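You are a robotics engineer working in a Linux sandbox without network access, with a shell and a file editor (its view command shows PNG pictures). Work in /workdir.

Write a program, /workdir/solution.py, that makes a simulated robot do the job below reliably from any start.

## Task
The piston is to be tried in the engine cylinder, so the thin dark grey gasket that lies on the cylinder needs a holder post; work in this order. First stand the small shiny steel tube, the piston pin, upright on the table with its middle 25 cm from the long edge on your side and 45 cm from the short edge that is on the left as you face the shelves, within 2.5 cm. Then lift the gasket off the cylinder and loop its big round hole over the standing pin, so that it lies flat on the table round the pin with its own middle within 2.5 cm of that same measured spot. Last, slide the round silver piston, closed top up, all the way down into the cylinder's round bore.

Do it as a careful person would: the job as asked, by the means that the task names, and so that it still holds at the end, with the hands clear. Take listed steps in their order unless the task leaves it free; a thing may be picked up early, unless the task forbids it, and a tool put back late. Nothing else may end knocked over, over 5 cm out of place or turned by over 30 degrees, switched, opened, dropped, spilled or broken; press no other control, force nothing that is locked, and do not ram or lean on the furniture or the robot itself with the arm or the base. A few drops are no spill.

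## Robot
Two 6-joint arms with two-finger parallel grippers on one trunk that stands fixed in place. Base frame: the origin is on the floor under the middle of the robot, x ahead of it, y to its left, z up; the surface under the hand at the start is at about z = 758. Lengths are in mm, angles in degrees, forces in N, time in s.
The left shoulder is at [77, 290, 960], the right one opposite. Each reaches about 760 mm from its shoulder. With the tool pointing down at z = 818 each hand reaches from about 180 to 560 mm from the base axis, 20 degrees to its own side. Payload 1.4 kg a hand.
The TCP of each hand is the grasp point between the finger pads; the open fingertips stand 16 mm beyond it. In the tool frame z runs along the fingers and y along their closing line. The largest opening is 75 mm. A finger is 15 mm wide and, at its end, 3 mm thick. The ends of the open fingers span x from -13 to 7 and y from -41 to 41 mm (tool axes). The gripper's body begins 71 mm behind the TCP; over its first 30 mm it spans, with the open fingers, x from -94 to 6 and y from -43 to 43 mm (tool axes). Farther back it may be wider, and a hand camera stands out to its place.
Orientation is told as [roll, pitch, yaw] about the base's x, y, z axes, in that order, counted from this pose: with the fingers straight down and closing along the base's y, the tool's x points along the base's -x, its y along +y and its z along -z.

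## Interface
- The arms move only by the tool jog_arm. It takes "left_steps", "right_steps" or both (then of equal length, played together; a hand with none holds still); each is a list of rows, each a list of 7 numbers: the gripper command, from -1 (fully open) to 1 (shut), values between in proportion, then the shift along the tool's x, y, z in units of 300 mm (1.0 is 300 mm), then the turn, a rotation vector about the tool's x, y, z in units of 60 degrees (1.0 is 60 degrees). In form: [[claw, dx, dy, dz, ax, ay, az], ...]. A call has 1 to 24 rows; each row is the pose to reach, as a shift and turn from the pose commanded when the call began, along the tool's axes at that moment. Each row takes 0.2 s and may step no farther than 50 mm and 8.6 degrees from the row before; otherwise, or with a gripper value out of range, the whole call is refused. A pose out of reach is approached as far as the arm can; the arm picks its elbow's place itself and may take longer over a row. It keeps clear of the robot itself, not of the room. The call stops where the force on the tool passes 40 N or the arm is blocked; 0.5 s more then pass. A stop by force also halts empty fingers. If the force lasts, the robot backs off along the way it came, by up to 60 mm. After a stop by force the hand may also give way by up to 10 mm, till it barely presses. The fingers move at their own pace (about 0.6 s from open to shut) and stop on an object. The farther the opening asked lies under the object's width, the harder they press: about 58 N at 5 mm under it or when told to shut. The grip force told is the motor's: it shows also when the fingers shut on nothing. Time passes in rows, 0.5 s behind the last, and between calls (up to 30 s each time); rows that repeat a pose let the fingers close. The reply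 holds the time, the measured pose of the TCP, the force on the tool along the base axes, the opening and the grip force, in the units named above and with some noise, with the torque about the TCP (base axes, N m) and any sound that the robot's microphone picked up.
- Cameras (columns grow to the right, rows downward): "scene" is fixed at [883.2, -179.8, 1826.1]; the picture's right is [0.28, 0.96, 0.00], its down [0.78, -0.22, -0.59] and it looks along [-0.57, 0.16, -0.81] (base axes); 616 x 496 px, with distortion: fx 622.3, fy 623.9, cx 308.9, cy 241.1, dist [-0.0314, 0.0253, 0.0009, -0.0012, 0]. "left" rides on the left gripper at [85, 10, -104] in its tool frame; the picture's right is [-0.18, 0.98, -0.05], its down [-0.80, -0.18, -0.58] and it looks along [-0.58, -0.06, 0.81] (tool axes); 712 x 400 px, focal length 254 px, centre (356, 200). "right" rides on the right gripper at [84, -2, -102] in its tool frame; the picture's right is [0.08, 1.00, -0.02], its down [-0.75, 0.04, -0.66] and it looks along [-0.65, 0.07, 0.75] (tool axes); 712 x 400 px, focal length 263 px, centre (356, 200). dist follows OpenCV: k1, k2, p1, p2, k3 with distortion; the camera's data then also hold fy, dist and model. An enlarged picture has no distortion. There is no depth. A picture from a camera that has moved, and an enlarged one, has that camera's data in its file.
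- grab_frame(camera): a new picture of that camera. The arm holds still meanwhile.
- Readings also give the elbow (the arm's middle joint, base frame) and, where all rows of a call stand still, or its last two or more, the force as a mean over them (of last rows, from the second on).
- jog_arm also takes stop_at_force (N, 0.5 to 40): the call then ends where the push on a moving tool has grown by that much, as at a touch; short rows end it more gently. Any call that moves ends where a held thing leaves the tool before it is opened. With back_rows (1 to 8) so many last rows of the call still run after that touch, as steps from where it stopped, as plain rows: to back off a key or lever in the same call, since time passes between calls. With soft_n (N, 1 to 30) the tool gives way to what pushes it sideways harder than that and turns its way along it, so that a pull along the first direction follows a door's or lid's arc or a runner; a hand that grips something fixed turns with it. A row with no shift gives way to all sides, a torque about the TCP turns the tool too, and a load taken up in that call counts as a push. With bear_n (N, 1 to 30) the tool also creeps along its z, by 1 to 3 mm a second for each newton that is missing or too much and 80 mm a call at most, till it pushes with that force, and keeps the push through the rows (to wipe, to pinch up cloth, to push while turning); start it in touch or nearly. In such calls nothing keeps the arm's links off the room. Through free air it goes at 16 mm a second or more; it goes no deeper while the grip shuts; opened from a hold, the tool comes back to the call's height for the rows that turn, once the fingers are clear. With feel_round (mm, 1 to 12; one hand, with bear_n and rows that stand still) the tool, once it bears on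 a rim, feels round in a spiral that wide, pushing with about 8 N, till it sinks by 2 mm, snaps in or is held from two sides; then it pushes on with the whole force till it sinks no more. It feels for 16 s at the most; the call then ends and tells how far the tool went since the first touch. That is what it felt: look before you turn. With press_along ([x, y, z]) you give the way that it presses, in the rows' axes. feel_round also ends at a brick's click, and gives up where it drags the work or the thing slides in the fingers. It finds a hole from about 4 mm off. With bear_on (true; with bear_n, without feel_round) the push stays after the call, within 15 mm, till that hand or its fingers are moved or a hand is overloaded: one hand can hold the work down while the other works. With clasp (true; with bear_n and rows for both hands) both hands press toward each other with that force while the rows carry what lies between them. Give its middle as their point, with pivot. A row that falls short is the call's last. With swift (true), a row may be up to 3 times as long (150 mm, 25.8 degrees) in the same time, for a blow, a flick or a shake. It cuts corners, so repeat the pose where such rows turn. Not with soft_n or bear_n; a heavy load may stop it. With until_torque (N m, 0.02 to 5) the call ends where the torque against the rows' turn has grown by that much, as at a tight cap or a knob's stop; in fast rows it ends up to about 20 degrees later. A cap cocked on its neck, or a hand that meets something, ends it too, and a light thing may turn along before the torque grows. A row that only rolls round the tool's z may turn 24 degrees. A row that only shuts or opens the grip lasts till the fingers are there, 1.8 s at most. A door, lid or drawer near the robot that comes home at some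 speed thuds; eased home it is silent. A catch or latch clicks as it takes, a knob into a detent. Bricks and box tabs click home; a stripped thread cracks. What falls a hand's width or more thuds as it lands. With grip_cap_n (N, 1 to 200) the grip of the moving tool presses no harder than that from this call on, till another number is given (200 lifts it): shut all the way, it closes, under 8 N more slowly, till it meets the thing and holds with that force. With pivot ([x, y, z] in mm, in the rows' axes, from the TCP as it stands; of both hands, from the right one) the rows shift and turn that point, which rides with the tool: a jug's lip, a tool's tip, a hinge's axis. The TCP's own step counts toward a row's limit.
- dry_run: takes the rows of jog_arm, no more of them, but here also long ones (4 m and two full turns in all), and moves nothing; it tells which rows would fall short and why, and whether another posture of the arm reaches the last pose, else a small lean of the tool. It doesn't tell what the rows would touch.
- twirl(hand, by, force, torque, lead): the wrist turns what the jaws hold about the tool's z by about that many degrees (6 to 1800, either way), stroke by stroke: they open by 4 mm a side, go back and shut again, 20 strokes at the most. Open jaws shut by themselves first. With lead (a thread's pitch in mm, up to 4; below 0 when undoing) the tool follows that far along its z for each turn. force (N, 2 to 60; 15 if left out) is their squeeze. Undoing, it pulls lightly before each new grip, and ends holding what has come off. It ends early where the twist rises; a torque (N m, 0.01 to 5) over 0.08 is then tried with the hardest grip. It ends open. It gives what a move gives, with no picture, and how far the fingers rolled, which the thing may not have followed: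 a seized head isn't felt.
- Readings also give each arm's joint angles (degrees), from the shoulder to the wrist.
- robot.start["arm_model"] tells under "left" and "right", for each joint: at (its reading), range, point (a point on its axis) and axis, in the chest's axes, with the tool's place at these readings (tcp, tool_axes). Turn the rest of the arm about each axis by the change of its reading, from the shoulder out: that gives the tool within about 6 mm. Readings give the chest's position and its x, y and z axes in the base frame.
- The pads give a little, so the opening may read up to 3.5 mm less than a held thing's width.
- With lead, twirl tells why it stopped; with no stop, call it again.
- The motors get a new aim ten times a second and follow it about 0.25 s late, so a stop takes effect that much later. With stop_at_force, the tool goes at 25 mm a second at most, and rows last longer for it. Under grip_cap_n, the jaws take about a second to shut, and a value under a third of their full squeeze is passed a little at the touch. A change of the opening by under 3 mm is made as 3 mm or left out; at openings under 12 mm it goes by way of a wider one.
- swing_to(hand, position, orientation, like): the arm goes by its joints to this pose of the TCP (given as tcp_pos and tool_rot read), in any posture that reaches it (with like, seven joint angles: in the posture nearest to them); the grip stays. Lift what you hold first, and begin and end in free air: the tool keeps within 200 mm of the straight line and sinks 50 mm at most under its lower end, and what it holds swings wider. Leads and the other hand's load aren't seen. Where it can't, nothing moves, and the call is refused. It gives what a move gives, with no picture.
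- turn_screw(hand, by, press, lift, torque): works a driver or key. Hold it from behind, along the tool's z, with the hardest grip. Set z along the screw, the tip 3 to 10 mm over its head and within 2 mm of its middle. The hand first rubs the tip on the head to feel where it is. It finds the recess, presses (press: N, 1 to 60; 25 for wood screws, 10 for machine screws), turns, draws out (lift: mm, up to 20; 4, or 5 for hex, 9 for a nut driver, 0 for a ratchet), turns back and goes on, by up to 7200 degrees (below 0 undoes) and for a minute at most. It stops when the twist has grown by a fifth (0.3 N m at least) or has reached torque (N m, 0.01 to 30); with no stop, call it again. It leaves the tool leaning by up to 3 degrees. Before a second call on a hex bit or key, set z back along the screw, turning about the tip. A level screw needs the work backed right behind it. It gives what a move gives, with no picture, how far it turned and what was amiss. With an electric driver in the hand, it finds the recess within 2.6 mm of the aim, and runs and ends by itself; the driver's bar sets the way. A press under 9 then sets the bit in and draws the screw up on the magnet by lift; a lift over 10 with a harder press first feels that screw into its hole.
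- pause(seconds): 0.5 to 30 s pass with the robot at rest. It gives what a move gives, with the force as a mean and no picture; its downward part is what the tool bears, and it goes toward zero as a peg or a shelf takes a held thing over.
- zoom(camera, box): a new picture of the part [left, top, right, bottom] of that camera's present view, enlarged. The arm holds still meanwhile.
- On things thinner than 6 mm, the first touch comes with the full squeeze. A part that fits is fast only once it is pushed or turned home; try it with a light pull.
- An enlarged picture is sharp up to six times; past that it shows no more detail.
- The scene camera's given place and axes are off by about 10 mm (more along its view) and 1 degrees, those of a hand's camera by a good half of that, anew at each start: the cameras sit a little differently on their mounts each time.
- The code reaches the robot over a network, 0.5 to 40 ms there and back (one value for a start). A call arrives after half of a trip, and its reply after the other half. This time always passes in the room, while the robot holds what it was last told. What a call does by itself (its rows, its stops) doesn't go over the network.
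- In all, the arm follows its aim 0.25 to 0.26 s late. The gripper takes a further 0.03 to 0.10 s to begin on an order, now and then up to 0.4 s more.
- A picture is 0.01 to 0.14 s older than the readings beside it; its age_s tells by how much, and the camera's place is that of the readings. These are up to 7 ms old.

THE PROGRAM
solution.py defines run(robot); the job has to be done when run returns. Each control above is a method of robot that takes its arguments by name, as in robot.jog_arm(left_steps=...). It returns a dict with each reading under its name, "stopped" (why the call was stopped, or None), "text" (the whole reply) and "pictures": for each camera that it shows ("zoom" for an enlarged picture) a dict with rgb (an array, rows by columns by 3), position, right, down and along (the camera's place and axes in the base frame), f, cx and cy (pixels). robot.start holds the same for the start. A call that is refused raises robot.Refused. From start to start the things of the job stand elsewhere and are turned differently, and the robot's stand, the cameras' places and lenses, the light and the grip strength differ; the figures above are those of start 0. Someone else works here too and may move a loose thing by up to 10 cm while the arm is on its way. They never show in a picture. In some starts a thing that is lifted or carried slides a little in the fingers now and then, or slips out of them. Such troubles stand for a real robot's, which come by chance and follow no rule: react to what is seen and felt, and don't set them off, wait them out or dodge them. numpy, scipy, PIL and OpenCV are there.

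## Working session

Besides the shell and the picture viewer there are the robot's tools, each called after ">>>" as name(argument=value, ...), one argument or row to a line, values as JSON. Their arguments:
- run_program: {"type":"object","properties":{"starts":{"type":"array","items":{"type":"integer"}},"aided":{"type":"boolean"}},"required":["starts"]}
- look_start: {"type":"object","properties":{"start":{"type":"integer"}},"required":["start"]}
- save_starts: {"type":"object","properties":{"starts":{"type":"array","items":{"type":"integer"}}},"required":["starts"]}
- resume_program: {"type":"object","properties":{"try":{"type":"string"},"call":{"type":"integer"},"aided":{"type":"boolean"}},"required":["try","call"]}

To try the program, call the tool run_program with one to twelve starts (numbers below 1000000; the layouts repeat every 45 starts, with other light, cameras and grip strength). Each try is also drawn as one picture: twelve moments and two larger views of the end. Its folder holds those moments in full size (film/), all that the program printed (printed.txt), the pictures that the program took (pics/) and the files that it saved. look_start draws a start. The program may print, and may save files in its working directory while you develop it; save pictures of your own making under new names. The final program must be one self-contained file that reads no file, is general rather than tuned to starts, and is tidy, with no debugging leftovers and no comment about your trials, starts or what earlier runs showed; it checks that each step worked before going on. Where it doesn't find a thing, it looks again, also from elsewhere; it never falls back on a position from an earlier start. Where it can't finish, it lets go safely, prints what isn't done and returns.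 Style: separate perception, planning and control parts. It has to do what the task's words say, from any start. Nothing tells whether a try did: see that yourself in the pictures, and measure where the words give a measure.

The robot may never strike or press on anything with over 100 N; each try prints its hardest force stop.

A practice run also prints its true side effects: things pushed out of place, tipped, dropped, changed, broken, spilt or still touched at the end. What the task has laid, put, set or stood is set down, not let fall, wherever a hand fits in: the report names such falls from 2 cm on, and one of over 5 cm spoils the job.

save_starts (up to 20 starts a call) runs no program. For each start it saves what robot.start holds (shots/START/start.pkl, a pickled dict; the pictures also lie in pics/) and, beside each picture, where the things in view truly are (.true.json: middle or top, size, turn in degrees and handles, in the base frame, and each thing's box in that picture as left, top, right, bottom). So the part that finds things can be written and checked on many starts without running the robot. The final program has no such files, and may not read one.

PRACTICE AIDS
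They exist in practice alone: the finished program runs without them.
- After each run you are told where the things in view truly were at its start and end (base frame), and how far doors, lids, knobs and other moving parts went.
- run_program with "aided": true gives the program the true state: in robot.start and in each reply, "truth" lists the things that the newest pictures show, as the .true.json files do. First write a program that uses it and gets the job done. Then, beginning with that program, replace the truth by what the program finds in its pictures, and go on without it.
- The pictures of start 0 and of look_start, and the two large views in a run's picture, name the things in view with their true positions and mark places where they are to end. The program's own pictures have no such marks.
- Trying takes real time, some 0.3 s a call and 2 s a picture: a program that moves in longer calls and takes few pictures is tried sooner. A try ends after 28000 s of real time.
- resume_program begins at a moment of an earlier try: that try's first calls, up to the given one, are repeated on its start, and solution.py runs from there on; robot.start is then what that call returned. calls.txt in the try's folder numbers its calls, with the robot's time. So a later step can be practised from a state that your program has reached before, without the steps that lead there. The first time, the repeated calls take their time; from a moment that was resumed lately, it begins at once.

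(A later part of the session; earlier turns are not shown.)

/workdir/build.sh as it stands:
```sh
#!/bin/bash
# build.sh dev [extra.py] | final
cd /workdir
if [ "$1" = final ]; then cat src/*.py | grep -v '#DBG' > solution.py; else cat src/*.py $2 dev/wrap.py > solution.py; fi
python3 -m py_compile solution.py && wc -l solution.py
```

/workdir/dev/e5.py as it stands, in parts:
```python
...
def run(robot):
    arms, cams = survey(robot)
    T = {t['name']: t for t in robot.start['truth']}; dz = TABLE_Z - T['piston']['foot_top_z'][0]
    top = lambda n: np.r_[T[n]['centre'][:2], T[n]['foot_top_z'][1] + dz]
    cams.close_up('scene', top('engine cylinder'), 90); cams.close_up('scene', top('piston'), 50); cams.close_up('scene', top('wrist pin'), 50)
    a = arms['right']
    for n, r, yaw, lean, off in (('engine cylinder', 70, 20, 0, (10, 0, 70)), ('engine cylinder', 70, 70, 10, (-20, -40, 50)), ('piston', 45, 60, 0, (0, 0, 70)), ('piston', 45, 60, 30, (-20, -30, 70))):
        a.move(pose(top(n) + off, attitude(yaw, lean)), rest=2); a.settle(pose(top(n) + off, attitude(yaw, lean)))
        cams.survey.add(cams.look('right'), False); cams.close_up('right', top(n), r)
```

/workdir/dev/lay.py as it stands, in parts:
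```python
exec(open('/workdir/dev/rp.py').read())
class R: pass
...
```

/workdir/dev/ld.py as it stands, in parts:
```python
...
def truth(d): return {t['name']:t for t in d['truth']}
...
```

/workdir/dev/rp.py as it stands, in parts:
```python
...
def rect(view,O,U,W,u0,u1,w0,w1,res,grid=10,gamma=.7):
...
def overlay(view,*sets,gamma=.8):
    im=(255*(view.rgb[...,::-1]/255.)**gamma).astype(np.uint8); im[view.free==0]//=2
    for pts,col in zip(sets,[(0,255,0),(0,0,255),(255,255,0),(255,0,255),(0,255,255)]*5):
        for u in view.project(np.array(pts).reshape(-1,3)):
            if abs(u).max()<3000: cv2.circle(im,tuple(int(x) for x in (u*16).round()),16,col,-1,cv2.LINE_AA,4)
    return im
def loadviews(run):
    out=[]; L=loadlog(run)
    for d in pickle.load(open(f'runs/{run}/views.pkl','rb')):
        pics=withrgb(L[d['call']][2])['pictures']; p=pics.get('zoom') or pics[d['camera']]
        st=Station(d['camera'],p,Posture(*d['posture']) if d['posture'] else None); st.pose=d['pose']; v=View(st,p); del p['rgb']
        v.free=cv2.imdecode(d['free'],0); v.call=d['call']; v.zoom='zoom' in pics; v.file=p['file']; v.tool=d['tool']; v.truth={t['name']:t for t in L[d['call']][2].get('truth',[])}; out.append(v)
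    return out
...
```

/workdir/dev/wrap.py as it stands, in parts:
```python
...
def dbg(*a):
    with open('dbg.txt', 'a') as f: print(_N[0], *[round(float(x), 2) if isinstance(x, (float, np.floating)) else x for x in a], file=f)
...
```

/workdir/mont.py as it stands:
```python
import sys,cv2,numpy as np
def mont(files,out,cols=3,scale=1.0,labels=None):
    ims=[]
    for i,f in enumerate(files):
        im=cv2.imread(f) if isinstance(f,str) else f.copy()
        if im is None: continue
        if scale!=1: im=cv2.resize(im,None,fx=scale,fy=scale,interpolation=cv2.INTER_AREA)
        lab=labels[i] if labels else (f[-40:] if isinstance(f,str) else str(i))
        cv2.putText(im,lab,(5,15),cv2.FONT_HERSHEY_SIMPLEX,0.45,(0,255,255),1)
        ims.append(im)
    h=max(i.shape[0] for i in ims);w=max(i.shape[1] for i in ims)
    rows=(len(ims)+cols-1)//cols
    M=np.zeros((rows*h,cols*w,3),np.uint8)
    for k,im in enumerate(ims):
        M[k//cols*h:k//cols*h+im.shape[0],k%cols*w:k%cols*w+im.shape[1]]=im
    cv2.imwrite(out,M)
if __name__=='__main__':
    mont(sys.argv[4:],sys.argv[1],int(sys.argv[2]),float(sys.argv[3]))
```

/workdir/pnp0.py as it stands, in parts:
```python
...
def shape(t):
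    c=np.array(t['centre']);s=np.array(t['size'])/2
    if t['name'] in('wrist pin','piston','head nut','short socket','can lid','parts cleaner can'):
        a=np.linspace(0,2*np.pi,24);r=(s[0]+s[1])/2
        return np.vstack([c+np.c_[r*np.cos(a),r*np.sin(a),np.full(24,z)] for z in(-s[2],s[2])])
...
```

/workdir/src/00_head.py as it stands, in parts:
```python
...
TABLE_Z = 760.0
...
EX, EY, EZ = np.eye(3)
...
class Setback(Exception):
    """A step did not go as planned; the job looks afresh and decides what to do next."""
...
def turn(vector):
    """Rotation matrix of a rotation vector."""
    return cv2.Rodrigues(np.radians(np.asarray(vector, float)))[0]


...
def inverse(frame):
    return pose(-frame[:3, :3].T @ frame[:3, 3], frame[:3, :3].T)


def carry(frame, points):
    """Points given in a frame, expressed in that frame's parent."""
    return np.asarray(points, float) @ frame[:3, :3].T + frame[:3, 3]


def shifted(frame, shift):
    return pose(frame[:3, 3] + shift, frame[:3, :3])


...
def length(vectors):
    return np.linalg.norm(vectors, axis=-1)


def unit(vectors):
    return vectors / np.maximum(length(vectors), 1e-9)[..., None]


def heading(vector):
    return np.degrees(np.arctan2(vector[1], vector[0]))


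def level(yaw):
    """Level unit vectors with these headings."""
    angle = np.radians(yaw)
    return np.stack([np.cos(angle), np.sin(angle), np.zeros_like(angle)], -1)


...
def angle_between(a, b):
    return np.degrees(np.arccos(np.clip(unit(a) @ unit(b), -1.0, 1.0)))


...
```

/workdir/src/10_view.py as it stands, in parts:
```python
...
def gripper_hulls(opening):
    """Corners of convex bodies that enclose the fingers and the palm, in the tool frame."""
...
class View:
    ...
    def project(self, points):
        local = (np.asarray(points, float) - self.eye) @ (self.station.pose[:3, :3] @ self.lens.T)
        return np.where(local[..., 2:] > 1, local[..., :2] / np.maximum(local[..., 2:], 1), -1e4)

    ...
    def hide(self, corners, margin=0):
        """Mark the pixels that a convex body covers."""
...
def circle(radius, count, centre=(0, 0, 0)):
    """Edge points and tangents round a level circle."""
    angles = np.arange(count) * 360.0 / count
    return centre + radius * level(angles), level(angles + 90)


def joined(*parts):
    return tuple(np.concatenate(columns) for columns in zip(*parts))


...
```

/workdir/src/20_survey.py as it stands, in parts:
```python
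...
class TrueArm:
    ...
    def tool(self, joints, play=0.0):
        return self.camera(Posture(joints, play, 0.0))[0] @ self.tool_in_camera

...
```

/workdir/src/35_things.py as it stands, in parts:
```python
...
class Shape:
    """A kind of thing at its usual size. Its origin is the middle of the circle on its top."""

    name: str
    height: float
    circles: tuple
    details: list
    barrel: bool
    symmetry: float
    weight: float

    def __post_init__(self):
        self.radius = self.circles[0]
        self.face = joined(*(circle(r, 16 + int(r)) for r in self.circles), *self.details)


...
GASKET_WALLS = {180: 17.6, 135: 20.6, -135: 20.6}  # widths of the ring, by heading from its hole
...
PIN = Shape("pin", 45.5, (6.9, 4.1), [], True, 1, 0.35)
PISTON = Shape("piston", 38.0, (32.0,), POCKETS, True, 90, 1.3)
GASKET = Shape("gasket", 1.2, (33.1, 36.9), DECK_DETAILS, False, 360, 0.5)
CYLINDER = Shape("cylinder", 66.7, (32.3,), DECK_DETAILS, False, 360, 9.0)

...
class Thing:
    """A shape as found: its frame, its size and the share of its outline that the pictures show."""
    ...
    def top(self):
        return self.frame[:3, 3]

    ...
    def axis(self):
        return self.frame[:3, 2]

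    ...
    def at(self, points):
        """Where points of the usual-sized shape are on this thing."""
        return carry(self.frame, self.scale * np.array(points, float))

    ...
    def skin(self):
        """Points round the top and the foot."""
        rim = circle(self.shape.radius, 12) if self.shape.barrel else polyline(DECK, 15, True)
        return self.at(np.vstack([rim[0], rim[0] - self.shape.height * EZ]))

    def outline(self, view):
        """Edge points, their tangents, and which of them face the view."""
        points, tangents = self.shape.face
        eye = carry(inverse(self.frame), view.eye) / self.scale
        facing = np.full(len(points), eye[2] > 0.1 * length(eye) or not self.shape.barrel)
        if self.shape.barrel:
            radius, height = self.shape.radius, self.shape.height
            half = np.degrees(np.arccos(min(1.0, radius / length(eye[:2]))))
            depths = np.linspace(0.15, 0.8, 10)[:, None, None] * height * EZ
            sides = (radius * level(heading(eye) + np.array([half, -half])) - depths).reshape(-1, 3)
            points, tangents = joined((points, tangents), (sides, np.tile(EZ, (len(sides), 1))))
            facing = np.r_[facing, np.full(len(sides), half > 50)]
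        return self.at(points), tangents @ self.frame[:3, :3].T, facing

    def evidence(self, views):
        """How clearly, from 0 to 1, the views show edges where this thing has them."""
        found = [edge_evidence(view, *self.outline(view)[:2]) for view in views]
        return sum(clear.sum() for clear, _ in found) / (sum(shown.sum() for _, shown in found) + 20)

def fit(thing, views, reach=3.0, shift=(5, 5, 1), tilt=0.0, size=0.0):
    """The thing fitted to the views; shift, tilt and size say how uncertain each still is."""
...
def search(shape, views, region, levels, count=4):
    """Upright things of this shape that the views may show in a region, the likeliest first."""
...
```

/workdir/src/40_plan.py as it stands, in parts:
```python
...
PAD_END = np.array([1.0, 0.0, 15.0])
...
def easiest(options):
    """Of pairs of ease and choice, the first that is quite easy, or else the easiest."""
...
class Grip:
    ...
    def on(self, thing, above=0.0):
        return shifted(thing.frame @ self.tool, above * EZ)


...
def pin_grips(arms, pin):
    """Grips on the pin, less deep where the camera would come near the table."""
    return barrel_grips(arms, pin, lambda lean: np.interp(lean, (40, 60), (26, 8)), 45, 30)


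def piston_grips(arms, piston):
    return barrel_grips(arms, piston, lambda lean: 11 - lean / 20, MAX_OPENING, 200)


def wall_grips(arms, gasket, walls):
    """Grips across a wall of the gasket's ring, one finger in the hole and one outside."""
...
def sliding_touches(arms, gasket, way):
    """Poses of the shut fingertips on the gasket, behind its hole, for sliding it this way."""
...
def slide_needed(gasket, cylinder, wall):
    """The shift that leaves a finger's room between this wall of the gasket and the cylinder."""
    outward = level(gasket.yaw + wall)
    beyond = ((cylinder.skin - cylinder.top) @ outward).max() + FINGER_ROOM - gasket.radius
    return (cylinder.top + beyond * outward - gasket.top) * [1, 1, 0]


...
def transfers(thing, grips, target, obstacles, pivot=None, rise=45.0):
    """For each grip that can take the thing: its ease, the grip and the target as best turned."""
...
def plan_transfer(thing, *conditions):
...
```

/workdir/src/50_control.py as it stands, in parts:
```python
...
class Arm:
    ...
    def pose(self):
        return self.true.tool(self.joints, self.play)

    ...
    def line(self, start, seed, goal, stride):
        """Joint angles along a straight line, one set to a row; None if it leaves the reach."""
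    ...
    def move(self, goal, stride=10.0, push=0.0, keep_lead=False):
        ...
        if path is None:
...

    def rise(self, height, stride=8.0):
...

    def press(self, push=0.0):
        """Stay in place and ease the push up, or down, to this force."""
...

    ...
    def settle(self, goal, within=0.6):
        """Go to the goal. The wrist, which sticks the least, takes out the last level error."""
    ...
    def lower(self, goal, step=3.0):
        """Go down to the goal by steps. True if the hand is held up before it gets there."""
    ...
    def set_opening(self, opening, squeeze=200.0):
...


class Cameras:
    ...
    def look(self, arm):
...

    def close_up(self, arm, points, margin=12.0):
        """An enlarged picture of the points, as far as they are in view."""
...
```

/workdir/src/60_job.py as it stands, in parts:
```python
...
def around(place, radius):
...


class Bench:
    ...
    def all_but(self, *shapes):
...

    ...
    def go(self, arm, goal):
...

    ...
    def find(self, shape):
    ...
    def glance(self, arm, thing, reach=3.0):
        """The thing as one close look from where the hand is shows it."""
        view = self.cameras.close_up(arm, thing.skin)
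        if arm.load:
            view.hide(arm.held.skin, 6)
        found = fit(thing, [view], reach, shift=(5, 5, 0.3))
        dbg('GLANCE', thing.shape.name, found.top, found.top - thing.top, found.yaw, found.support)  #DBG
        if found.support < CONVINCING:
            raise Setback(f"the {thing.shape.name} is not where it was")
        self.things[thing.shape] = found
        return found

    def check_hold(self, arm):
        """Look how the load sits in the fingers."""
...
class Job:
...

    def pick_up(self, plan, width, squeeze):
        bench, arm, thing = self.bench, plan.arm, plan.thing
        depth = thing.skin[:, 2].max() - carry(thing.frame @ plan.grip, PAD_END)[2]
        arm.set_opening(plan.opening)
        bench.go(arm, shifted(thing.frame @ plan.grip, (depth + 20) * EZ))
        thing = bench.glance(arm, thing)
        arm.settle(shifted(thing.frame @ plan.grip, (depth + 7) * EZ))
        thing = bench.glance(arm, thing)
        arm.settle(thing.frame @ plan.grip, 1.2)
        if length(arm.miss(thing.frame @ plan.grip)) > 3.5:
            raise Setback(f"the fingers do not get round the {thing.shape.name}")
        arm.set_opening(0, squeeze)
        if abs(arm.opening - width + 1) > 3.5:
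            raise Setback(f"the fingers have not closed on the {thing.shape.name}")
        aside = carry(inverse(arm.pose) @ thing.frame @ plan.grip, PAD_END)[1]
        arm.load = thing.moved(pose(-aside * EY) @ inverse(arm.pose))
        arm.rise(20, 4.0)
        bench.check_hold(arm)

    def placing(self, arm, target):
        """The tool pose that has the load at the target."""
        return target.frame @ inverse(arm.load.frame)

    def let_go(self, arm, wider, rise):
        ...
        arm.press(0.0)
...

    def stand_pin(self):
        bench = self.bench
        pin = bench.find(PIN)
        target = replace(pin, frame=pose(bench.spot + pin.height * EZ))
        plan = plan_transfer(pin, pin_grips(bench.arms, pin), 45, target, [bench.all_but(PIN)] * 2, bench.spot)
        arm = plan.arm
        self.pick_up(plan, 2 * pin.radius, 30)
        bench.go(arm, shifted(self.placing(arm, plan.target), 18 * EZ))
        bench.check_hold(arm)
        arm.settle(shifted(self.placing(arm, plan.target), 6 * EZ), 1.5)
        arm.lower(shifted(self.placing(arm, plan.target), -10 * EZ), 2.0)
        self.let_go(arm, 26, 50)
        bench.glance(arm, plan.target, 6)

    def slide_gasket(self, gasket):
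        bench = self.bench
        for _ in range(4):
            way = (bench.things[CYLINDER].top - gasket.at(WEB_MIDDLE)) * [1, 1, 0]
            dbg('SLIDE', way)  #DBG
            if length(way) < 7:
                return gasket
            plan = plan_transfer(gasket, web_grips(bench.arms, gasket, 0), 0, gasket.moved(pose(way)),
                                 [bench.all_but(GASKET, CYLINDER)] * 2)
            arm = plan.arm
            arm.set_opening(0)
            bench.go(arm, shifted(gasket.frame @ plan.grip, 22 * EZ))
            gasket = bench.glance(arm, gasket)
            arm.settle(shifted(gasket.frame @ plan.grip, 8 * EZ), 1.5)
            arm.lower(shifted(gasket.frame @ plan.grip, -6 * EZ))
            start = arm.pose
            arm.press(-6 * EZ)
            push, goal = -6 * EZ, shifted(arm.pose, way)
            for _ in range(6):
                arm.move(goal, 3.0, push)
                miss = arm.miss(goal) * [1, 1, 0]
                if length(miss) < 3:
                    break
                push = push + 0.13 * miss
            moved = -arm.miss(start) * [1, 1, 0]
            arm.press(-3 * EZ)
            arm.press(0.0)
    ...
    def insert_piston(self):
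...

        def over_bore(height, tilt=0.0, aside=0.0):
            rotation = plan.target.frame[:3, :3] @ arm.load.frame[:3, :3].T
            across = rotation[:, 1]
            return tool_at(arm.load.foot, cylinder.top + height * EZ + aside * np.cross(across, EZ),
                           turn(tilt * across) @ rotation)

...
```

```bash
cd /workdir && python3 - <<'E'
s=open('src/40_plan.py').read()
s+='''def best_wall(arms, gasket, cylinder, *conditions):
    """The wall by which the gasket, once slid, is easiest to take and lay down."""
    def merit(wall):
        way = slide_needed(gasket, cylinder, wall)
        slid = gasket.moved(pose(way))
        bend, choice = easiest(transfers(slid, wall_grips(arms, slid, [wall]), *conditions))
        return bend and 200 + bend - angle_between(choice[0].tool[:3, 2], -EZ) - length(way)

    return max(GASKET_WALLS, key=merit)


'''
open('src/40_plan.py','w').write(s)
s=open('src/60_job.py').read()
s=s.replace("found = fit(thing, [view], reach, shift=(5, 5, 0.3))","found = fit(thing, [view], reach, shift=(5, 5, 1))")
a=s.index('    def pick_up'); b=s.index('    def placing')
s=s[:a]+'''    def approach(self, grip, thing, within):
        """Bring the fingers to just above the thing, looking again on the way."""
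        bench, arm = self.bench, grip.arm
        lowest = carry(grip.on(thing), gripper_hulls(0)[0])[:, 2].min()
        depth = thing.skin[:, 2].max() - lowest
        arm.set_opening(grip.opening)
        bench.go(arm, grip.on(thing, depth + 20))
        thing = bench.glance(arm, thing)
        arm.settle(grip.on(thing, depth + 5), within)
        return thing

    def pick_up(self, grip, thing):
        bench, arm = self.bench, grip.arm
        thing = self.approach(grip, thing, np.clip((grip.opening - grip.width) / 8, 0.5, 1.5))
        arm.move(grip.on(thing), 6.0)
        if arm.miss(grip.on(thing))[2] < -1.5 and arm.lower(grip.on(thing)):
            raise Setback(f"the fingers do not get round the {thing.shape.name}")
        arm.set_opening(0, grip.squeeze)
        if abs(arm.opening - grip.width + 1) > 4.5:
            raise Setback(f"the fingers have not closed on the {thing.shape.name}")
        aside = carry(inverse(arm.pose) @ grip.on(thing), PAD_END)[1]
        arm.load = thing.moved(pose(-aside * EY) @ inverse(arm.pose))
        arm.rise(20, 4.0)
        bench.check_hold(arm)

'''+s[b:]
a=s.index('    def stand_pin'); b=s.index('        def over_bore')
s=s[:a]+'''    def stand_pin(self):
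        bench = self.bench
        pin = bench.find(PIN)
        target = replace(pin, frame=pose(bench.spot + pin.height * EZ))
        grip, target = plan_transfer(pin, pin_grips(bench.arms, pin), target, [bench.all_but(PIN)] * 2, bench.spot)
        arm = grip.arm
        self.pick_up(grip, pin)
        bench.go(arm, shifted(self.placing(arm, target), 18 * EZ))
        bench.check_hold(arm)
        arm.settle(shifted(self.placing(arm, target), 5 * EZ), 2.0)
        arm.lower(shifted(self.placing(arm, target), -12 * EZ), 2.5)
        self.let_go(arm, 26, 50)
        bench.glance(arm, target, 6)

    def slide_gasket(self, gasket, wall):
        bench = self.bench
        for _ in range(4):
            way = slide_needed(gasket, bench.things[CYLINDER], wall)
            dbg('SLIDE', wall, way)  #DBG
            if way @ level(gasket.yaw + wall) < 6:
                return gasket
            touch = plan_transfer(gasket, sliding_touches(bench.arms, gasket, way), gasket.moved(pose(way)),
                                 [bench.all_but(GASKET, CYLINDER)] * 2)[0]
            arm = touch.arm
            gasket = self.approach(touch, gasket, 2.0)
            arm.move(touch.on(gasket, -4), 3.0)
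            start = arm.pose
            arm.press(-6 * EZ)
            push, goal = -6 * EZ, shifted(arm.pose, 1.1 * way)
            for _ in range(6):
                arm.move(goal, 3.0, push)
                miss = arm.miss(goal) * [1, 1, 0]
                if length(miss) < 3:
                    break
                push = push + 0.13 * miss
            moved = -arm.miss(start) * [1, 1, 0]
            arm.press(-3 * EZ)
            arm.press(0.0)
            arm.move(shifted(start, moved + 25 * EZ))
            view = bench.cameras.close_up(arm, gasket.moved(pose(moved)).skin)
            gasket = search(GASKET, [view], around(gasket.top + moved / 2, 80), [(gasket.top[2], [gasket.scale])])[0]
            bench.things[GASKET] = gasket
        raise Setback("the gasket does not slide")

    def loop_gasket(self):
        bench = self.bench
        gasket, pin = bench.find(GASKET), bench.things[PIN]
        target = replace(gasket, frame=pose(np.r_[pin.top[:2] - (8, 0), TABLE_Z + gasket.height]))
        conditions = target, [bench.all_but(GASKET, CYLINDER), bench.all_but(GASKET)], pin.top, 70
        wall = best_wall(bench.arms, gasket, bench.things[CYLINDER], *conditions)
        gasket = self.slide_gasket(gasket, wall)
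        grip, target = plan_transfer(gasket, wall_grips(bench.arms, gasket, [wall]), *conditions)
        arm = grip.arm
        self.pick_up(grip, gasket)
        bench.go(arm, shifted(self.placing(arm, target), (pin.height + 18) * EZ))
        bench.check_hold(arm)
        arm.settle(shifted(self.placing(arm, target), 10 * EZ), 2.0)
        arm.lower(shifted(self.placing(arm, target), -8 * EZ))
        bench.cameras.look(arm)  #DBG
        self.let_go(arm, 12, pin.height + 20)
        bench.glance(arm, target, 6)

    def insert_piston(self):
        bench = self.bench
        cylinder = bench.find(CYLINDER)
        piston = bench.find(PISTON)
        target = replace(piston, frame=pose(cylinder.top + 14 * EZ))
        grip, target = plan_transfer(piston, piston_grips(bench.arms, piston), target,
                                     [bench.all_but(PISTON), bench.all_but(PISTON, CYLINDER)], cylinder.top)
        arm = grip.arm
        self.pick_up(grip, piston)

'''+s[b:].replace('plan.target','target')
open('src/60_job.py','w').write(s)
E
cat > dev/lg.sh <<'E'
#!/bin/bash
# lg.sh RUN first [last] : arm lines shortened
grep -v cand /workdir/runs/$1/dbg.txt | awk -v a=$2 -v b=${3:-9999} '$1>=a && $1<=b' | grep -v '^ ' | grep -v ' miss ' | sed -E 's/ lead \[[^]]*\]//; s/ +/ /g; s/\[ /[/g; s/ \]/]/g; s/([0-9]{3}\.[0-9])[0-9]/\1/g' | cut -c1-170
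E
chmod +x dev/lg.sh; ./build.sh dev
```

```text
1617 solution.py
```

>>> run_program(
  starts=[0,17],
  aided=true,
)

```text
start 0: the program crashed; ended at 192 s after 104 calls; force stops 0; side effects: none; picture: runs/019_start0/film.png
truly, at the start (base frame, mm): wrist pin middle [491.0, 84.0, 782.0], turned 175.0 degrees; folding table top top [580.0, -342.0, 758.0], turned -92.0 degrees; steel head gasket middle [354.0, -162.0, 825.0], turned -92.0 degrees; piston middle [257.0, -20.0, 776.0], turned -75.0 degrees; cylinder bore top [355.0, -147.0, 758.0], turned -104.0 degrees; engine cylinder middle [354.0, -150.0, 791.0], turned -92.0 degrees; head nut middle [587.0, 10.0, 762.0], turned 36.0 degrees; head nut middle [630.0, -42.0, 762.0], turned -28.0 degrees; short socket middle [522.0, -466.0, 771.0], turned -119.0 degrees; can lid middle [615.0, -467.0, 940.0], turned -17.0 degrees; head nut middle [623.0, 18.0, 762.0], turned -30.0 degrees; parts cleaner can middle [615.0, -467.0, 847.0], turned -17.0 degrees; spark plug middle [663.0, 301.0, 833.0], turned -102.0 degrees; steel rule middle [519.0, -522.0, 759.0], turned 180.0 degrees; cylinder head middle [659.0, 285.0, 791.0], turned -102.0 degrees; head nut middle [677.0, 16.0, 762.0], turned -128.0 degrees
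truly, at the end (base frame, mm): wrist pin middle [391.0, 128.0, 782.0], turned 175.0 degrees; folding table top top [580.0, -342.0, 758.0], turned -92.0 degrees; steel head gasket middle [385.0, 137.0, 758.0], turned 57.0 degrees; piston middle [257.0, -20.0, 776.0], turned -75.0 degrees; cylinder bore top [355.0, -147.0, 758.0], turned -104.0 degrees; head nut middle [587.0, 10.0, 762.0], turned 36.0 degrees; engine cylinder middle [354.0, -150.0, 791.0], turned -92.0 degrees; head nut middle [623.0, 18.0, 762.0], turned -30.0 degrees; head nut middle [630.0, -42.0, 762.0], turned -28.0 degrees; head nut middle [677.0, 16.0, 762.0], turned -128.0 degrees; cylinder head middle [659.0, 285.0, 791.0], turned -102.0 degrees; spark plug middle [663.0, 301.0, 833.0], turned -102.0 degrees; cylinder stud middle [556.0, 451.0, 761.0], turned -89.0 degrees; cylinder stud middle [558.0, 491.0, 761.0], turned -93.0 degrees; cylinder stud middle [563.0, 471.0, 761.0], turned -91.0 degrees; cylinder stud middle [565.0, 511.0, 761.0], turned -95.0 degrees
truly, parts that move: small torque wrench setting grip turns from 0 (shut) to 270 (open) degrees: 0 at the start, 0 to 0 on the way, 0 at the end
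Traceback (most recent call last):
  File "solution.py", line 1615, in run
    try: _run(rec)
         ~~~~^^^^^
  File "solution.py", line 1576, in run
    job.loop_gasket()
    ~~~~~~~~~~~~~~~^^
  File "solution.py", line 1537, in loop_gasket
    bench.glance(arm, target, 6)
    ~~~~~~~~~~~~^^^^^^^^^^^^^^^^
  File "solution.py", line 1422, in glance
    raise Setback(f"the {thing.shape.name} is not where it was")
<run_path>.Setback: the gasket is not where it was

start 17: the program ran to its end; ended at 270 s after 160 calls; force stops 0; side effects: none; picture: runs/019_start17/film.png
truly, at the start (base frame, mm): wrist pin middle [612.0, 130.0, 788.0], turned -179.0 degrees; folding table top top [666.0, -313.0, 766.0], turned -90.0 degrees; steel head gasket middle [583.0, -143.0, 839.0], turned -90.0 degrees; piston middle [371.0, -154.0, 787.0], turned 113.0 degrees; cylinder bore top [583.0, -127.0, 766.0], turned -102.0 degrees; engine cylinder middle [583.0, -131.0, 802.0], turned -90.0 degrees; cylinder stud middle [614.0, 479.0, 770.0], turned -87.0 degrees; cylinder stud middle [615.0, 519.0, 770.0], turned -91.0 degrees; cylinder stud middle [620.0, 498.0, 770.0], turned -89.0 degrees; cylinder stud middle [621.0, 538.0, 770.0], turned -93.0 degrees
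truly, at the end (base frame, mm):
```

```bash
cd /workdir && dev/lg.sh 019_start0 86 | head -30; dev/lg.sh 019_start17 88 | grep -vE '^1[12][0-9] [lr] '
```

```text
86 r 161.4 [362.7 -74.31 833.8] F [-0.3 0.3 1.5] w 32.0 0.0 
87 r 162.7 [362.8 -74.39 824.8] F [-0.9 -0.4 1.5] w 32.0 0.0 
88 r 164.9 [362.5 -74.67 823.9] F [-1.3 -0.4 1.2] w 16.8 16.7 
89 r 166.8 [357.0 -119.0 843.4] F [0.3 -0.7 -1.6] w 16.8 17.2 
90 TRUTH {'gasket': ([365.0, -125.0, 841.0], -82.0, 1)}
90 HOLD gasket [1.9 -0.57 -0.22] 0.18 tilted [2.13 1.47 4.34] [4.37 -2.05 57.1] 0.32
91 r 172.4 [400.7 2.6 847.8] F [-7.4 -10. -1.2] w 16.8 17.1 
92 r 177.2 [390.0 112.7 828.0] F [0.9 0.3 0.4] w 16.8 16.5 
93 TRUTH {'gasket': ([388.0, 137.0, 827.0], 56.0, 1)}
93 HOLD gasket [-0.84 1.31 -0.61] 0.15 tilted [-2.23 1.62 1.54] [-1.24 2.38 57.24] 0.24
94 r 180.1 [390.3 113.5 772.] F [1. 1. 0.9] w 16.8 17.0 
95 r 181.2 [390.5 114.6 770.1] F [-2.2 -3.5 1.] w 16.8 16.4 
96 r 182.6 [389.2 113.0 764.9] F [0.2 1.1 0.4] w 16.8 16.7 
97 r 183.9 [388.7 112.0 762.7] F [-2. -4.3 2.4] w 16.8 16.4 
98 r 185.2 [388.9 112.4 762.7] F [-3.9 -5.9 2.3] w 16.8 16.9 
99 r 186.6 [389.0 112.5 762.7] F [2.4 4.3 4.9] w 16.8 17.1 
100 TRUTH {'gasket': ([385.0, 137.0, 762.0], 57.0, 1)}
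101 r 188.1 [356.6 82.54 761.1] F [-0.6 -0.1 0.2] w 16.8 16.6 
102 r 189.2 [356.4 82.28 761.1] F [-2. -2.4 0.4] w 28.8 0.2 
103 r 191.9 [354.8 81.39 825.2] F [-0.4 0.9 -1.7] w 28.8 0.1 
104 TRUTH {'gasket': ([385.0, 137.0, 758.0], 57.0, 0)}
104 GLANCE gasket [384.9 114.2 761.4] [-4.96 0.71 0.22] 45.11 0.22
104 Traceback (most recent call last):
104 real 298.9 cpu 28.55
88 TRUTH {'st pin': ([461.0, 148.0, 788.0], 177.0, 0), 'gasket': ([586.0, -105.0, 839.0], -91.0, 0)}
88 GLANCE gasket [594.0 -82.13 830.5] [2.19 -3.31 -1.07] -90.77 0.93
89 r 166.9 [596.0 -34.84 843.0] F [-0.8 0.4 2.] w 32.0 0.1 
90 r 168.2 [596.9 -38.17 838.7] F [-2.8 -1.1 1.3] w 32.0 0.1 
91 r 169.6 [596.5 -38.23 827.2] F [-1.4 -0.5 0.4] w 32.0 0.0 
92 r 171.3 [596.4 -38.31 826.8] F [-2.5 -1.1 1.5] w 17.8 19.1 
93 r 173.2 [594.2 -82.36 845.] F [0.5 0.6 -3.6] w 17.8 19.0 
94 TRUTH {'gasket': ([585.0, -104.0, 854.0], -91.0, 1)}
94 HOLD gasket [-0.54 1.44 -0.48] 0.84 tilted [-2.85 1.93 -0.39] [0.05 0.27 57.3] 0.74
95 r 178.7 [463.9 158.2 841.0] F [3.6 4.6 1.3] w 17.8 18.9 
96 r 179.8 [463.4 158.1 827.2] F [-0.1 0.3 2.1] w 17.8 18.8 
97 TRUTH {'gasket': ([470.0, 142.0, 838.0], -43.0, 0)}
97 HOLD gasket [0.02 -0.21 -0.05] 0.94 tilted [-2.05 -1.48 -0.04] [-0.26 -0.2 57.3] 0.81
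98 r 182.8 [462.2 160.7 775.7] F [0.5 0.2 1.4] w 17.8 18.3 
99 r 184.1 [460.7 158.5 768.5] F [-1. -1.8 0.8] w 17.8 19.0 
100 r 185.5 [460.1 157.6 764.6] F [-2.3 -2.9 1.8] w 17.8 18.4 
101 r 186.8 [463.2 160.5 763.9] F [-2.3 -1.5 1.4] w 17.8 19.0 
102 r 188.1 [464.0 161.1 762.9] F [-1.6 -1.7 1.2] w 17.8 18.3 
103 TRUTH {'gasket': ([471.0, 148.0, 774.0], -42.0, 1)}
104 r 189.9 [433.5 191.8 761.5] F [-6.2 -8. -0.1] w 17.8 18.4 
105 r 191.2 [433.6 192.0 761.9] F [-3.3 -4. 0.3] w 30.0 0.0 
106 r 193.9 [430.9 190.2 821.4] F [0.1 -0.9 -2.7] w 30.0 0.1 
107 TRUTH {'gasket': ([471.0, 148.0, 767.0], -42.0, 0)}
107 GLANCE gasket [463.1 163.1 758.2] [1.06 4.68 -2.92] -42.2 0.83
108 r 198.6 [580.1 -151.3 915.4] F [-12.9 -3. -3.1] w 30.0 0.1 
113 INSPECT cylinder [590.2 -119.8 831.3] [-1.95 -0.47 0.25] -90.28 1.06 0.69
119 INSPECT piston [378.7 -148.2 800.1] [-1.45 -0.96 -0.26] 22.9 1.08 0.97
119 PLAN piston right bend 50.0 lean 30.0 swing 0.0 0.0
122 GLANCE piston [373.7 -150.7 801.9] [-5.01 -2.43 1.72] 22.97 0.86
128 HOLD piston [-1.48 -0.51 0.76] 0.65 tilted [-0.81 -0.43 -0.11] [0.76 -0.11 57.29] 0.56
130 r 233.9 [589.5 -118.9 853.1] F [-7.3 -2.3 -3.1] w 68.6 51.5 
131 r 234.9 [589.5 -119.0 853.1] F [-7.1 -2.6 -3.2] w 68.6 52.0 
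132 HOLD piston [0.2 0.36 0.2] 0.63 tilted [-0.32 -0.03 1.44] [-2.11 -0.83 57.26] 0.72
133 r 236.7 [587.5 -120.2 841.5] F [-8.1 -1.6 -3.2] w 68.6 52.2 
134 HOLD piston [-0.16 -0.34 -0.1] 0.65 tilted [-0.02 -0.48 -0.15] [4.13 1.21 57.14] 0.67
135 GLANCE cylinder [589.2 -121.7 830.7] [-0.92 -1.86 -0.63] -90.42 0.76
136 r 237.9 [589.1 -120.8 838.9] F [1. 0.1 0.5] w 68.6 52.1 
137 r 239.0 [588.2 -122.1 834.4] F [-1.5 -0.1 -1.] w 68.6 51.2 
138 r 240.1 [589.3 -121.4 832.8] F [4.8 2.8 -0.2] w 68.6 51.7 
139 r 241.3 [589.6 -121.3 831.5] F [8. 3. 0.5] w 68.6 51.3 
140 r 242.6 [584.1 -124.2 829.0] F [-7.4 -2.3 -2.1] w 68.6 51.9 
141 r 243.9 [586.5 -123.4 828.8] F [-1. 0.7 -0.5] w 68.6 51.7 
142 r 245.0 [588.2 -122.4 827.1] F [7.1 2.4 1.5] w 68.6 51.7 
143 r 246.2 [588.8 -122.2 826.2] F [-1. -0.5 0.7] w 68.6 51.8 
144 r 247.3 [588.8 -122.2 825.8] F [4. 2. 4.1] w 68.6 52.1 
145 r 248.4 [588.8 -122.2 826.0] F [-4.2 -0.2 -0.2] w 68.6 51.1 
146 r 249.5 [588.1 -122.0 826.0] F [-7.7 -2.6 -1.2] w 68.6 51.6 
148 r 251.1 [587.5 -122.1 825.8] F [-7.8 -2.5 0.4] w 68.6 51.2 
148 INSERT 5 [-1.7 -0.42 -4.84] [5.16 1.83 57.04]
149 r 253.2 [589.4 -121.0 825.6] F [6.3 3.3 2.9] w 68.6 51.9 
149 INSERT 2.5 [0.18 0.66 -5.07] [2.55 0.83 57.24]
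150 r 255.4 [589.0 -121.1 826.5] F [5.5 2.2 3.2] w 68.6 51.6 
150 INSERT 0 [-0.19 0.61 -4.12] [-0.03 -0.07 57.3]
151 r 256.7 [589.1 -121.1 826.5] F [5. 1.8 3.1] w 68.6 51.3 
151 INSERT 0 [-0.15 0.61 -4.18] [-0.11 -0.12 57.3]
152 r 258.0 [589.3 -121.0 826.2] F [0.3 0.2 3.6] w 68.6 51.9 
152 INSERT 0 [0.06 0.66 -4.49] [-0.31 -0.18 57.3]
153 r 259.4 [589.5 -120.9 826.3] F [-5.9 -1.7 1.6] w 68.6 51.1 
153 INSERT 0 [0.25 0.73 -4.34] [-0.02 -0.08 57.3]
155 r 260.9 [589.7 -121.1 854.9] F [-4.4 -1.8 -0.4] w 68.6 51.2 
156 r 262.0 [589.7 -121.0 855.1] F [1. 0.4 -0.2] w 74.9 0.1 
157 r 263.9 [588.0 -121.5 889.8] F [-0.6 -0.3 -2.2] w 74.9 0.1 
159 r 269.4 [227.4 -480.2 1002.1] F [-0.8 1.6 -2.7] w 74.9 0.0 
160 r 270.1 [227.4 -480.2 1002.1] F [-1.4 1.7 -2.2] w 74.9 0.0 
160 real 403.4 cpu 32.02
```

```bash
cd /workdir && python3 mont.py v/a.png 2 1.0 $(ls runs/019_start0/pics/*.png | tail -2) $(ls runs/019_start17/pics/*.png | tail -15 | sed -n '1p;3p;12p;13p;14p;15p')
```

```text
(no output)
```

View /workdir/v/a.png

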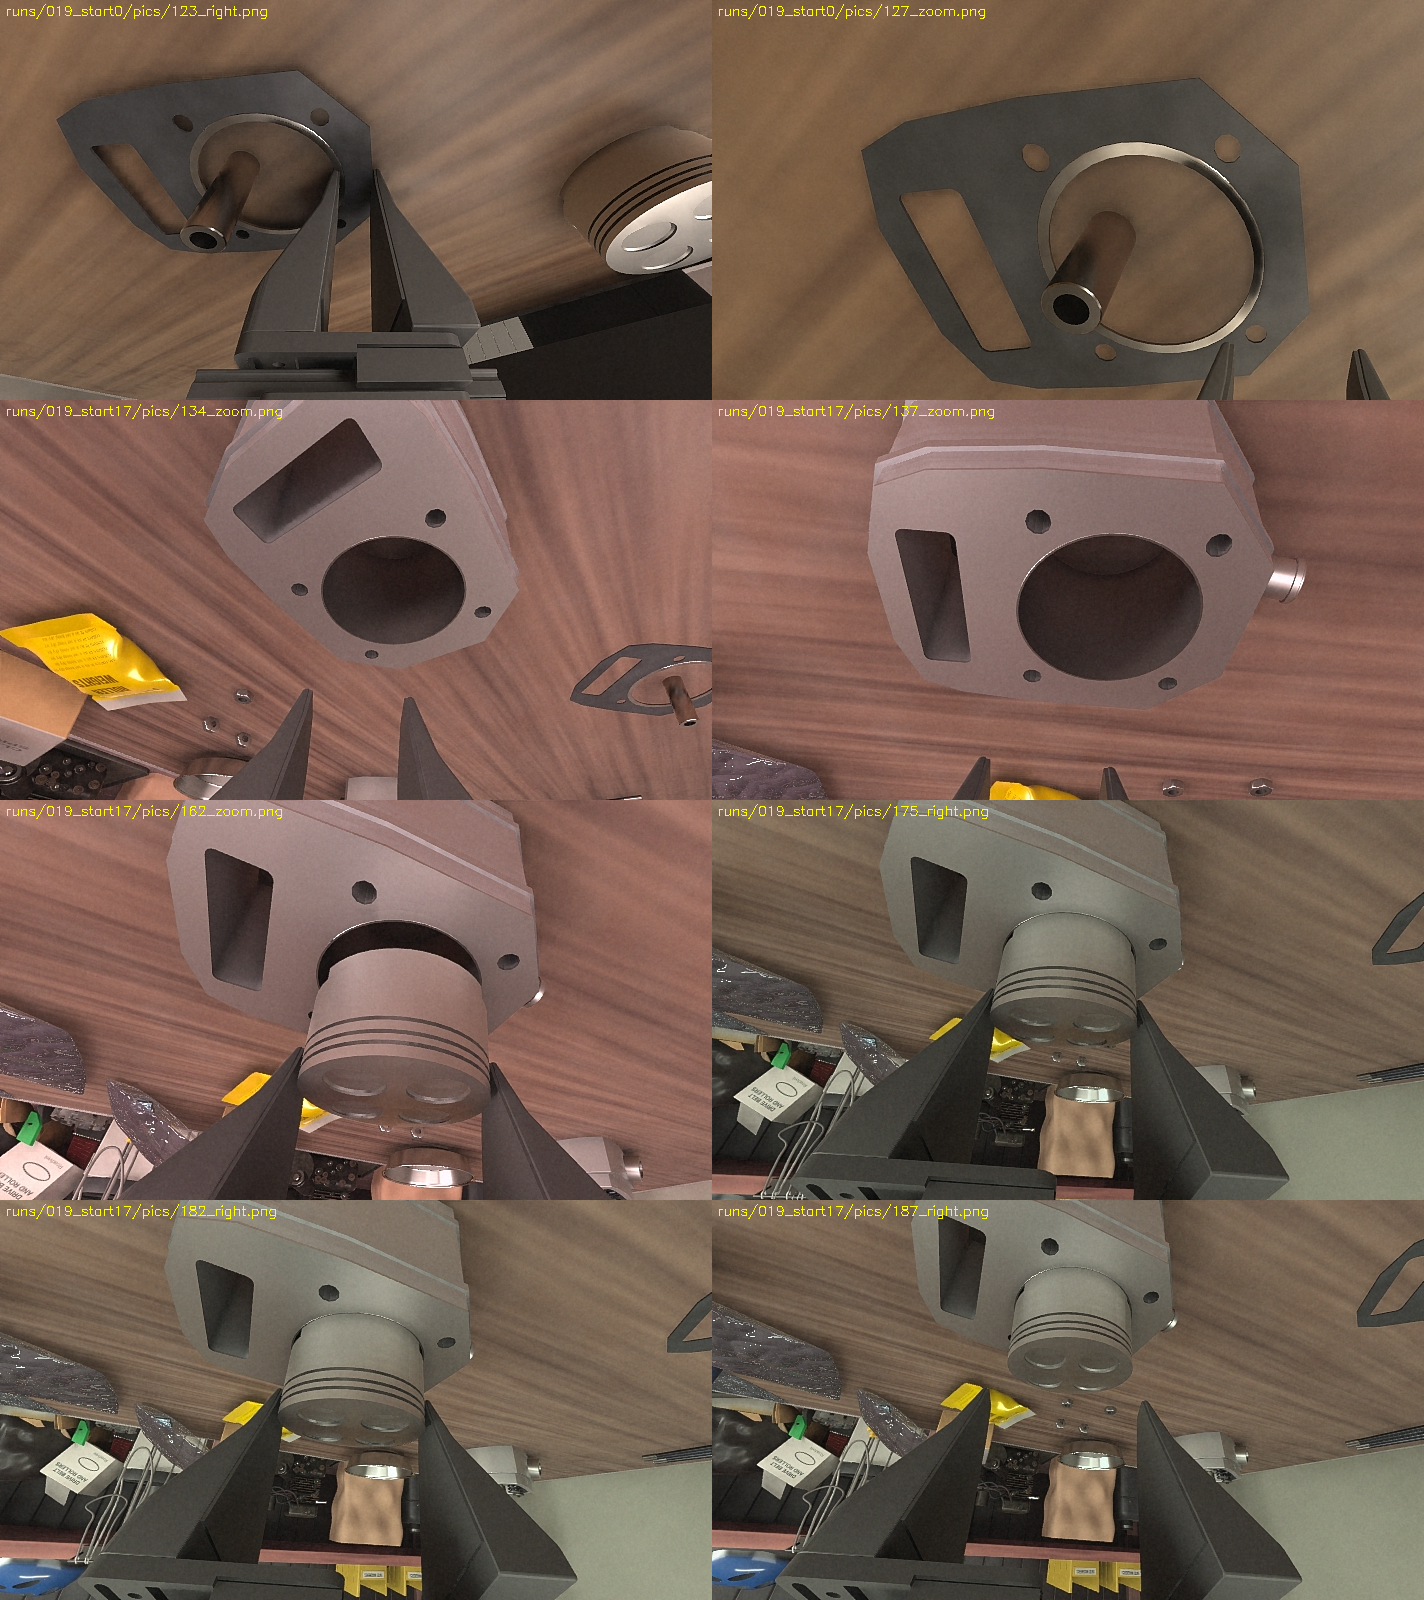

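```bash
cd /workdir && cat > dev/t.py <<'E'
exec(open('/workdir/dev/rp.py').read())
V={v.call:v for v in loadviews('019_start17') if v.call>105}
print([(c,v.zoom) for c,v in V.items()])
cyl=Thing(CYLINDER,pose((590.2,-119.8,831.3),turn(-90.28*EZ)),1.06)
ims=[]
for c in (113,):
    t=fit(cyl,[V[c]],shift=(5,5,3)); s=t.scale; R=t.frame[:3,:3]*s
    ims.append(rect(V[c],t.top,R[:,0],R[:,1],-60,90,-58,58,0.17))
    for p in CYLINDER.face[0]: cv2.circle(ims[-1],(int(round((p[0]+60)/.17)),int(round((p[1]+58)/.17))),1,(0,0,255),-1)
pis=Thing(PISTON,pose((373.7,-150.7,801.9),turn(22.97*EZ)),1.08)
un=[]
for c in (116,119,122):
    v=V[c]; t=fit(pis,[v],reach=6,shift=(5,5,3)); print(t.top,t.support)
    e=heading(carry(inverse(t.frame),v.eye)); a,z=np.meshgrid(np.arange(-85,85,.3)+e,np.arange(-2,42,.2))
    u=v.project(t.at(32*level(a)-z[...,None]*EZ)).astype(np.float32); im=cv2.remap(v.rgb,u[...,0],u[...,1],cv2.INTER_CUBIC)[...,::-1].copy()
    for k in range(0,41,2): y=int((k+2)/.2); cv2.line(im,(270,y),(280 if k%10 else 295,y),(0,255,0))
    cv2.putText(im,'%.0f'%e,(5,15),0,.5,(0,255,255)); un.append(im)
un=np.vstack(un); out=np.zeros((700,ims[0].shape[1]+un.shape[1],3),np.uint8); out[:len(ims[0]),:ims[0].shape[1]]=ims[0]; out[:len(un),ims[0].shape[1]:]=un
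cv2.imwrite('v/a.png',out)
E
python3 dev/t.py
```

```text
[(107, True), (109, False), (110, True), (112, False), (113, True), (115, False), (116, True), (118, False), (119, True), (122, True), (128, True), (132, True), (134, True), (135, True), (147, False), (154, False), (158, False)]
[ 378.3  -148.53  799.63] 0.9827586206896551
[ 378.34 -149.01  799.49] 0.9568965517241379
[ 373.88 -150.66  801.68] 0.8362068965517241
```

View /workdir/v/a.png

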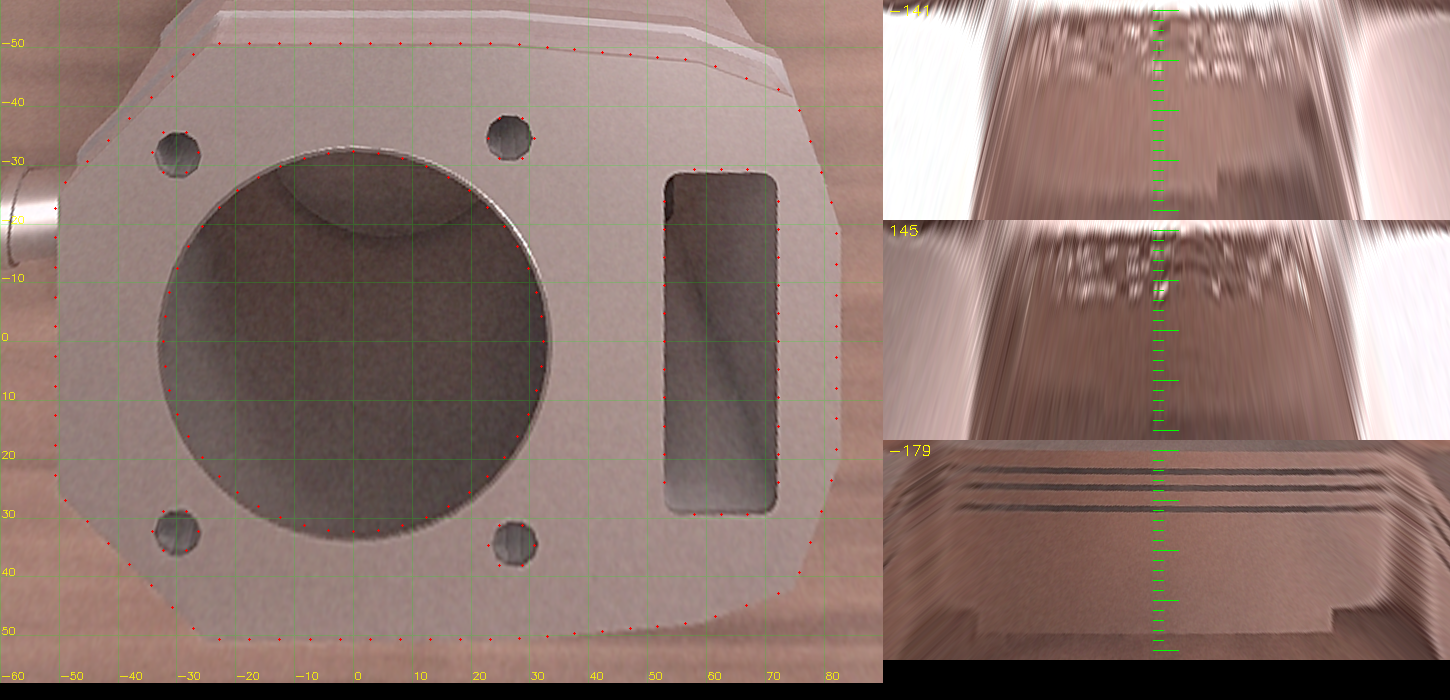

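```bash
cd /workdir && python3 - <<'E'
s=open('src/35_things.py').read()
s=s.replace('''    weight: float

    def __post''','''    weight: float
    grooves: tuple = ()

    def __post''')
s=s.replace('POCKETS, True, 90, 1.3)','POCKETS, True, 90, 1.3, (3.4, 8.1, 12.4))').replace('66.7, (32.3,)','66.7, (32.9,)')
s=s.replace('''            facing = np.r_[facing, np.full(len(sides), half > 50)]
''','''            facing = np.r_[facing, np.full(len(sides), half > 50)]
            for depth in self.shape.grooves:
                groove = circle(radius, 48, -depth * EZ)
                points, tangents = joined((points, tangents), groove)
                outward = np.cross(groove[1], EZ)
                facing = np.r_[facing, (unit(eye - groove[0]) * outward).sum(1) > 0.4]
''')
open('src/35_things.py','w').write(s)
E
cat > dev/t.py <<'E'
exec(open('/workdir/dev/rp.py').read())
V={v.call:v for v in loadviews('019_start17') if v.call>105}
print({k:(t['size'],t['foot_top_z']) for c in (113,116) for k,t in V[c].truth.items() if k in('piston','engine cylinder')})
cyl=Thing(CYLINDER,pose((590.2,-119.8,831.3),turn(-90.28*EZ)),1.06)
cyl=fit(cyl,[V[110],V[113]],shift=(5,5,2),size=.04); print('cyl',cyl.top,cyl.scale,cyl.support)
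pis=Thing(PISTON,pose((378.7,-148.2,800.1),turn(22.97*EZ)),1.08); pis=fit(pis,[V[116],V[119]],shift=(5,5,2),size=.04); print(pis.top,pis.scale,pis.support)
t=fit(pis,[V[122]],6,shift=(5,5,3)); print(t.top,t.support)
ims=[overlay(V[122],t.outline(V[122])[0][t.outline(V[122])[2]])]
for c,z in ((128,None),(132,853),(135,841.5),(147,826),(154,826.3),(158,826.3)):
    v=V[c]
    top=np.array((589,-121,z+41)) if z else carry(v.tool,PAD_END)+9.5*EZ
    if c!=158: top=carry(v.tool,PAD_END)+9.5*EZ
    p=max((fit(replace(pis,frame=pose(top+dz*EZ,turn(16*EZ))),[v],3,shift=(4,4,4),tilt=4) for dz in (-4,-2,0,2,4)),key=lambda t:t.support)
    o=p.outline(v); im=overlay(v,o[0][o[2]]); v.hide(p.skin,4)
    k=fit(cyl,[v],4,shift=(5,5,3)); print(c,'cyl',k.top,round(k.support,2),'foot-cyl',p.foot-k.top,'axis',p.axis[:2]*57.3,round(p.support,2),'in tool',carry(inverse(v.tool),p.top),(v.tool[:3,:3].T@p.axis*57.3)[:2], V[c].truth.get('piston',{}).get('centre'))
    if c in (135,154,158): ims.append(im if v.zoom else cv2.resize(im[40:240,180:536],None,fx=2,fy=2))
cv2.imwrite('v/a.png',np.vstack([np.hstack(ims[:2]),np.hstack(ims[2:])]))
E
python3 dev/t.py
```

```text
{}
cyl [ 591.19 -119.43  830.63] 1.0659758588604296 0.6619718309859155
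[ 378.05 -148.89  800.93] 1.0724150644400685 0.9698275862068966
[ 373.02 -151.11  802.4 ] 0.8940397350993378
128 cyl [ 591.19 -119.43  830.63] 0.0 foot-cyl [-219.81  -30.72  -49.74] axis [-0.23 -0.5 ] 0.77 in tool [-5.33 -0.05  3.96] [-28.    -0.44] None
132 cyl [ 591.72 -118.73  827.32] 0.76 foot-cyl [-2.01  0.   27.81] axis [-2.05 -0.87] 0.78 in tool [-5.06 -0.07  2.17] [-26.61  -0.39] None
135 cyl [ 590.33 -121.43  829.71] 0.86 foot-cyl [-1.13  1.36  4.86] axis [0. 0.] 0.0 in tool [-1.33 -0.02 10.02] [-24.27  -0.2 ] None
147 cyl [ 590.69 -121.52  829.21] 0.85 foot-cyl [-2.1  -0.73 -2.37] axis [1.79 0.14] 0.61 in tool [-3.49 -0.04  3.15] [-25.5   -0.56] None
154 cyl [ 591.18 -120.02  826.61] 0.89 foot-cyl [-2.96 -1.17  0.89] axis [ 0.9  -0.26] 0.76 in tool [-5.34 -0.05  2.89] [-29.14  -0.6 ] None
158 cyl [ 592.59 -119.33  828.27] 0.88 foot-cyl [-2.14 -1.04 -2.71] axis [1.03 1.71] 0.67 in tool [ 9.38  1.28 37.54] [-29.27   1.18] None
```

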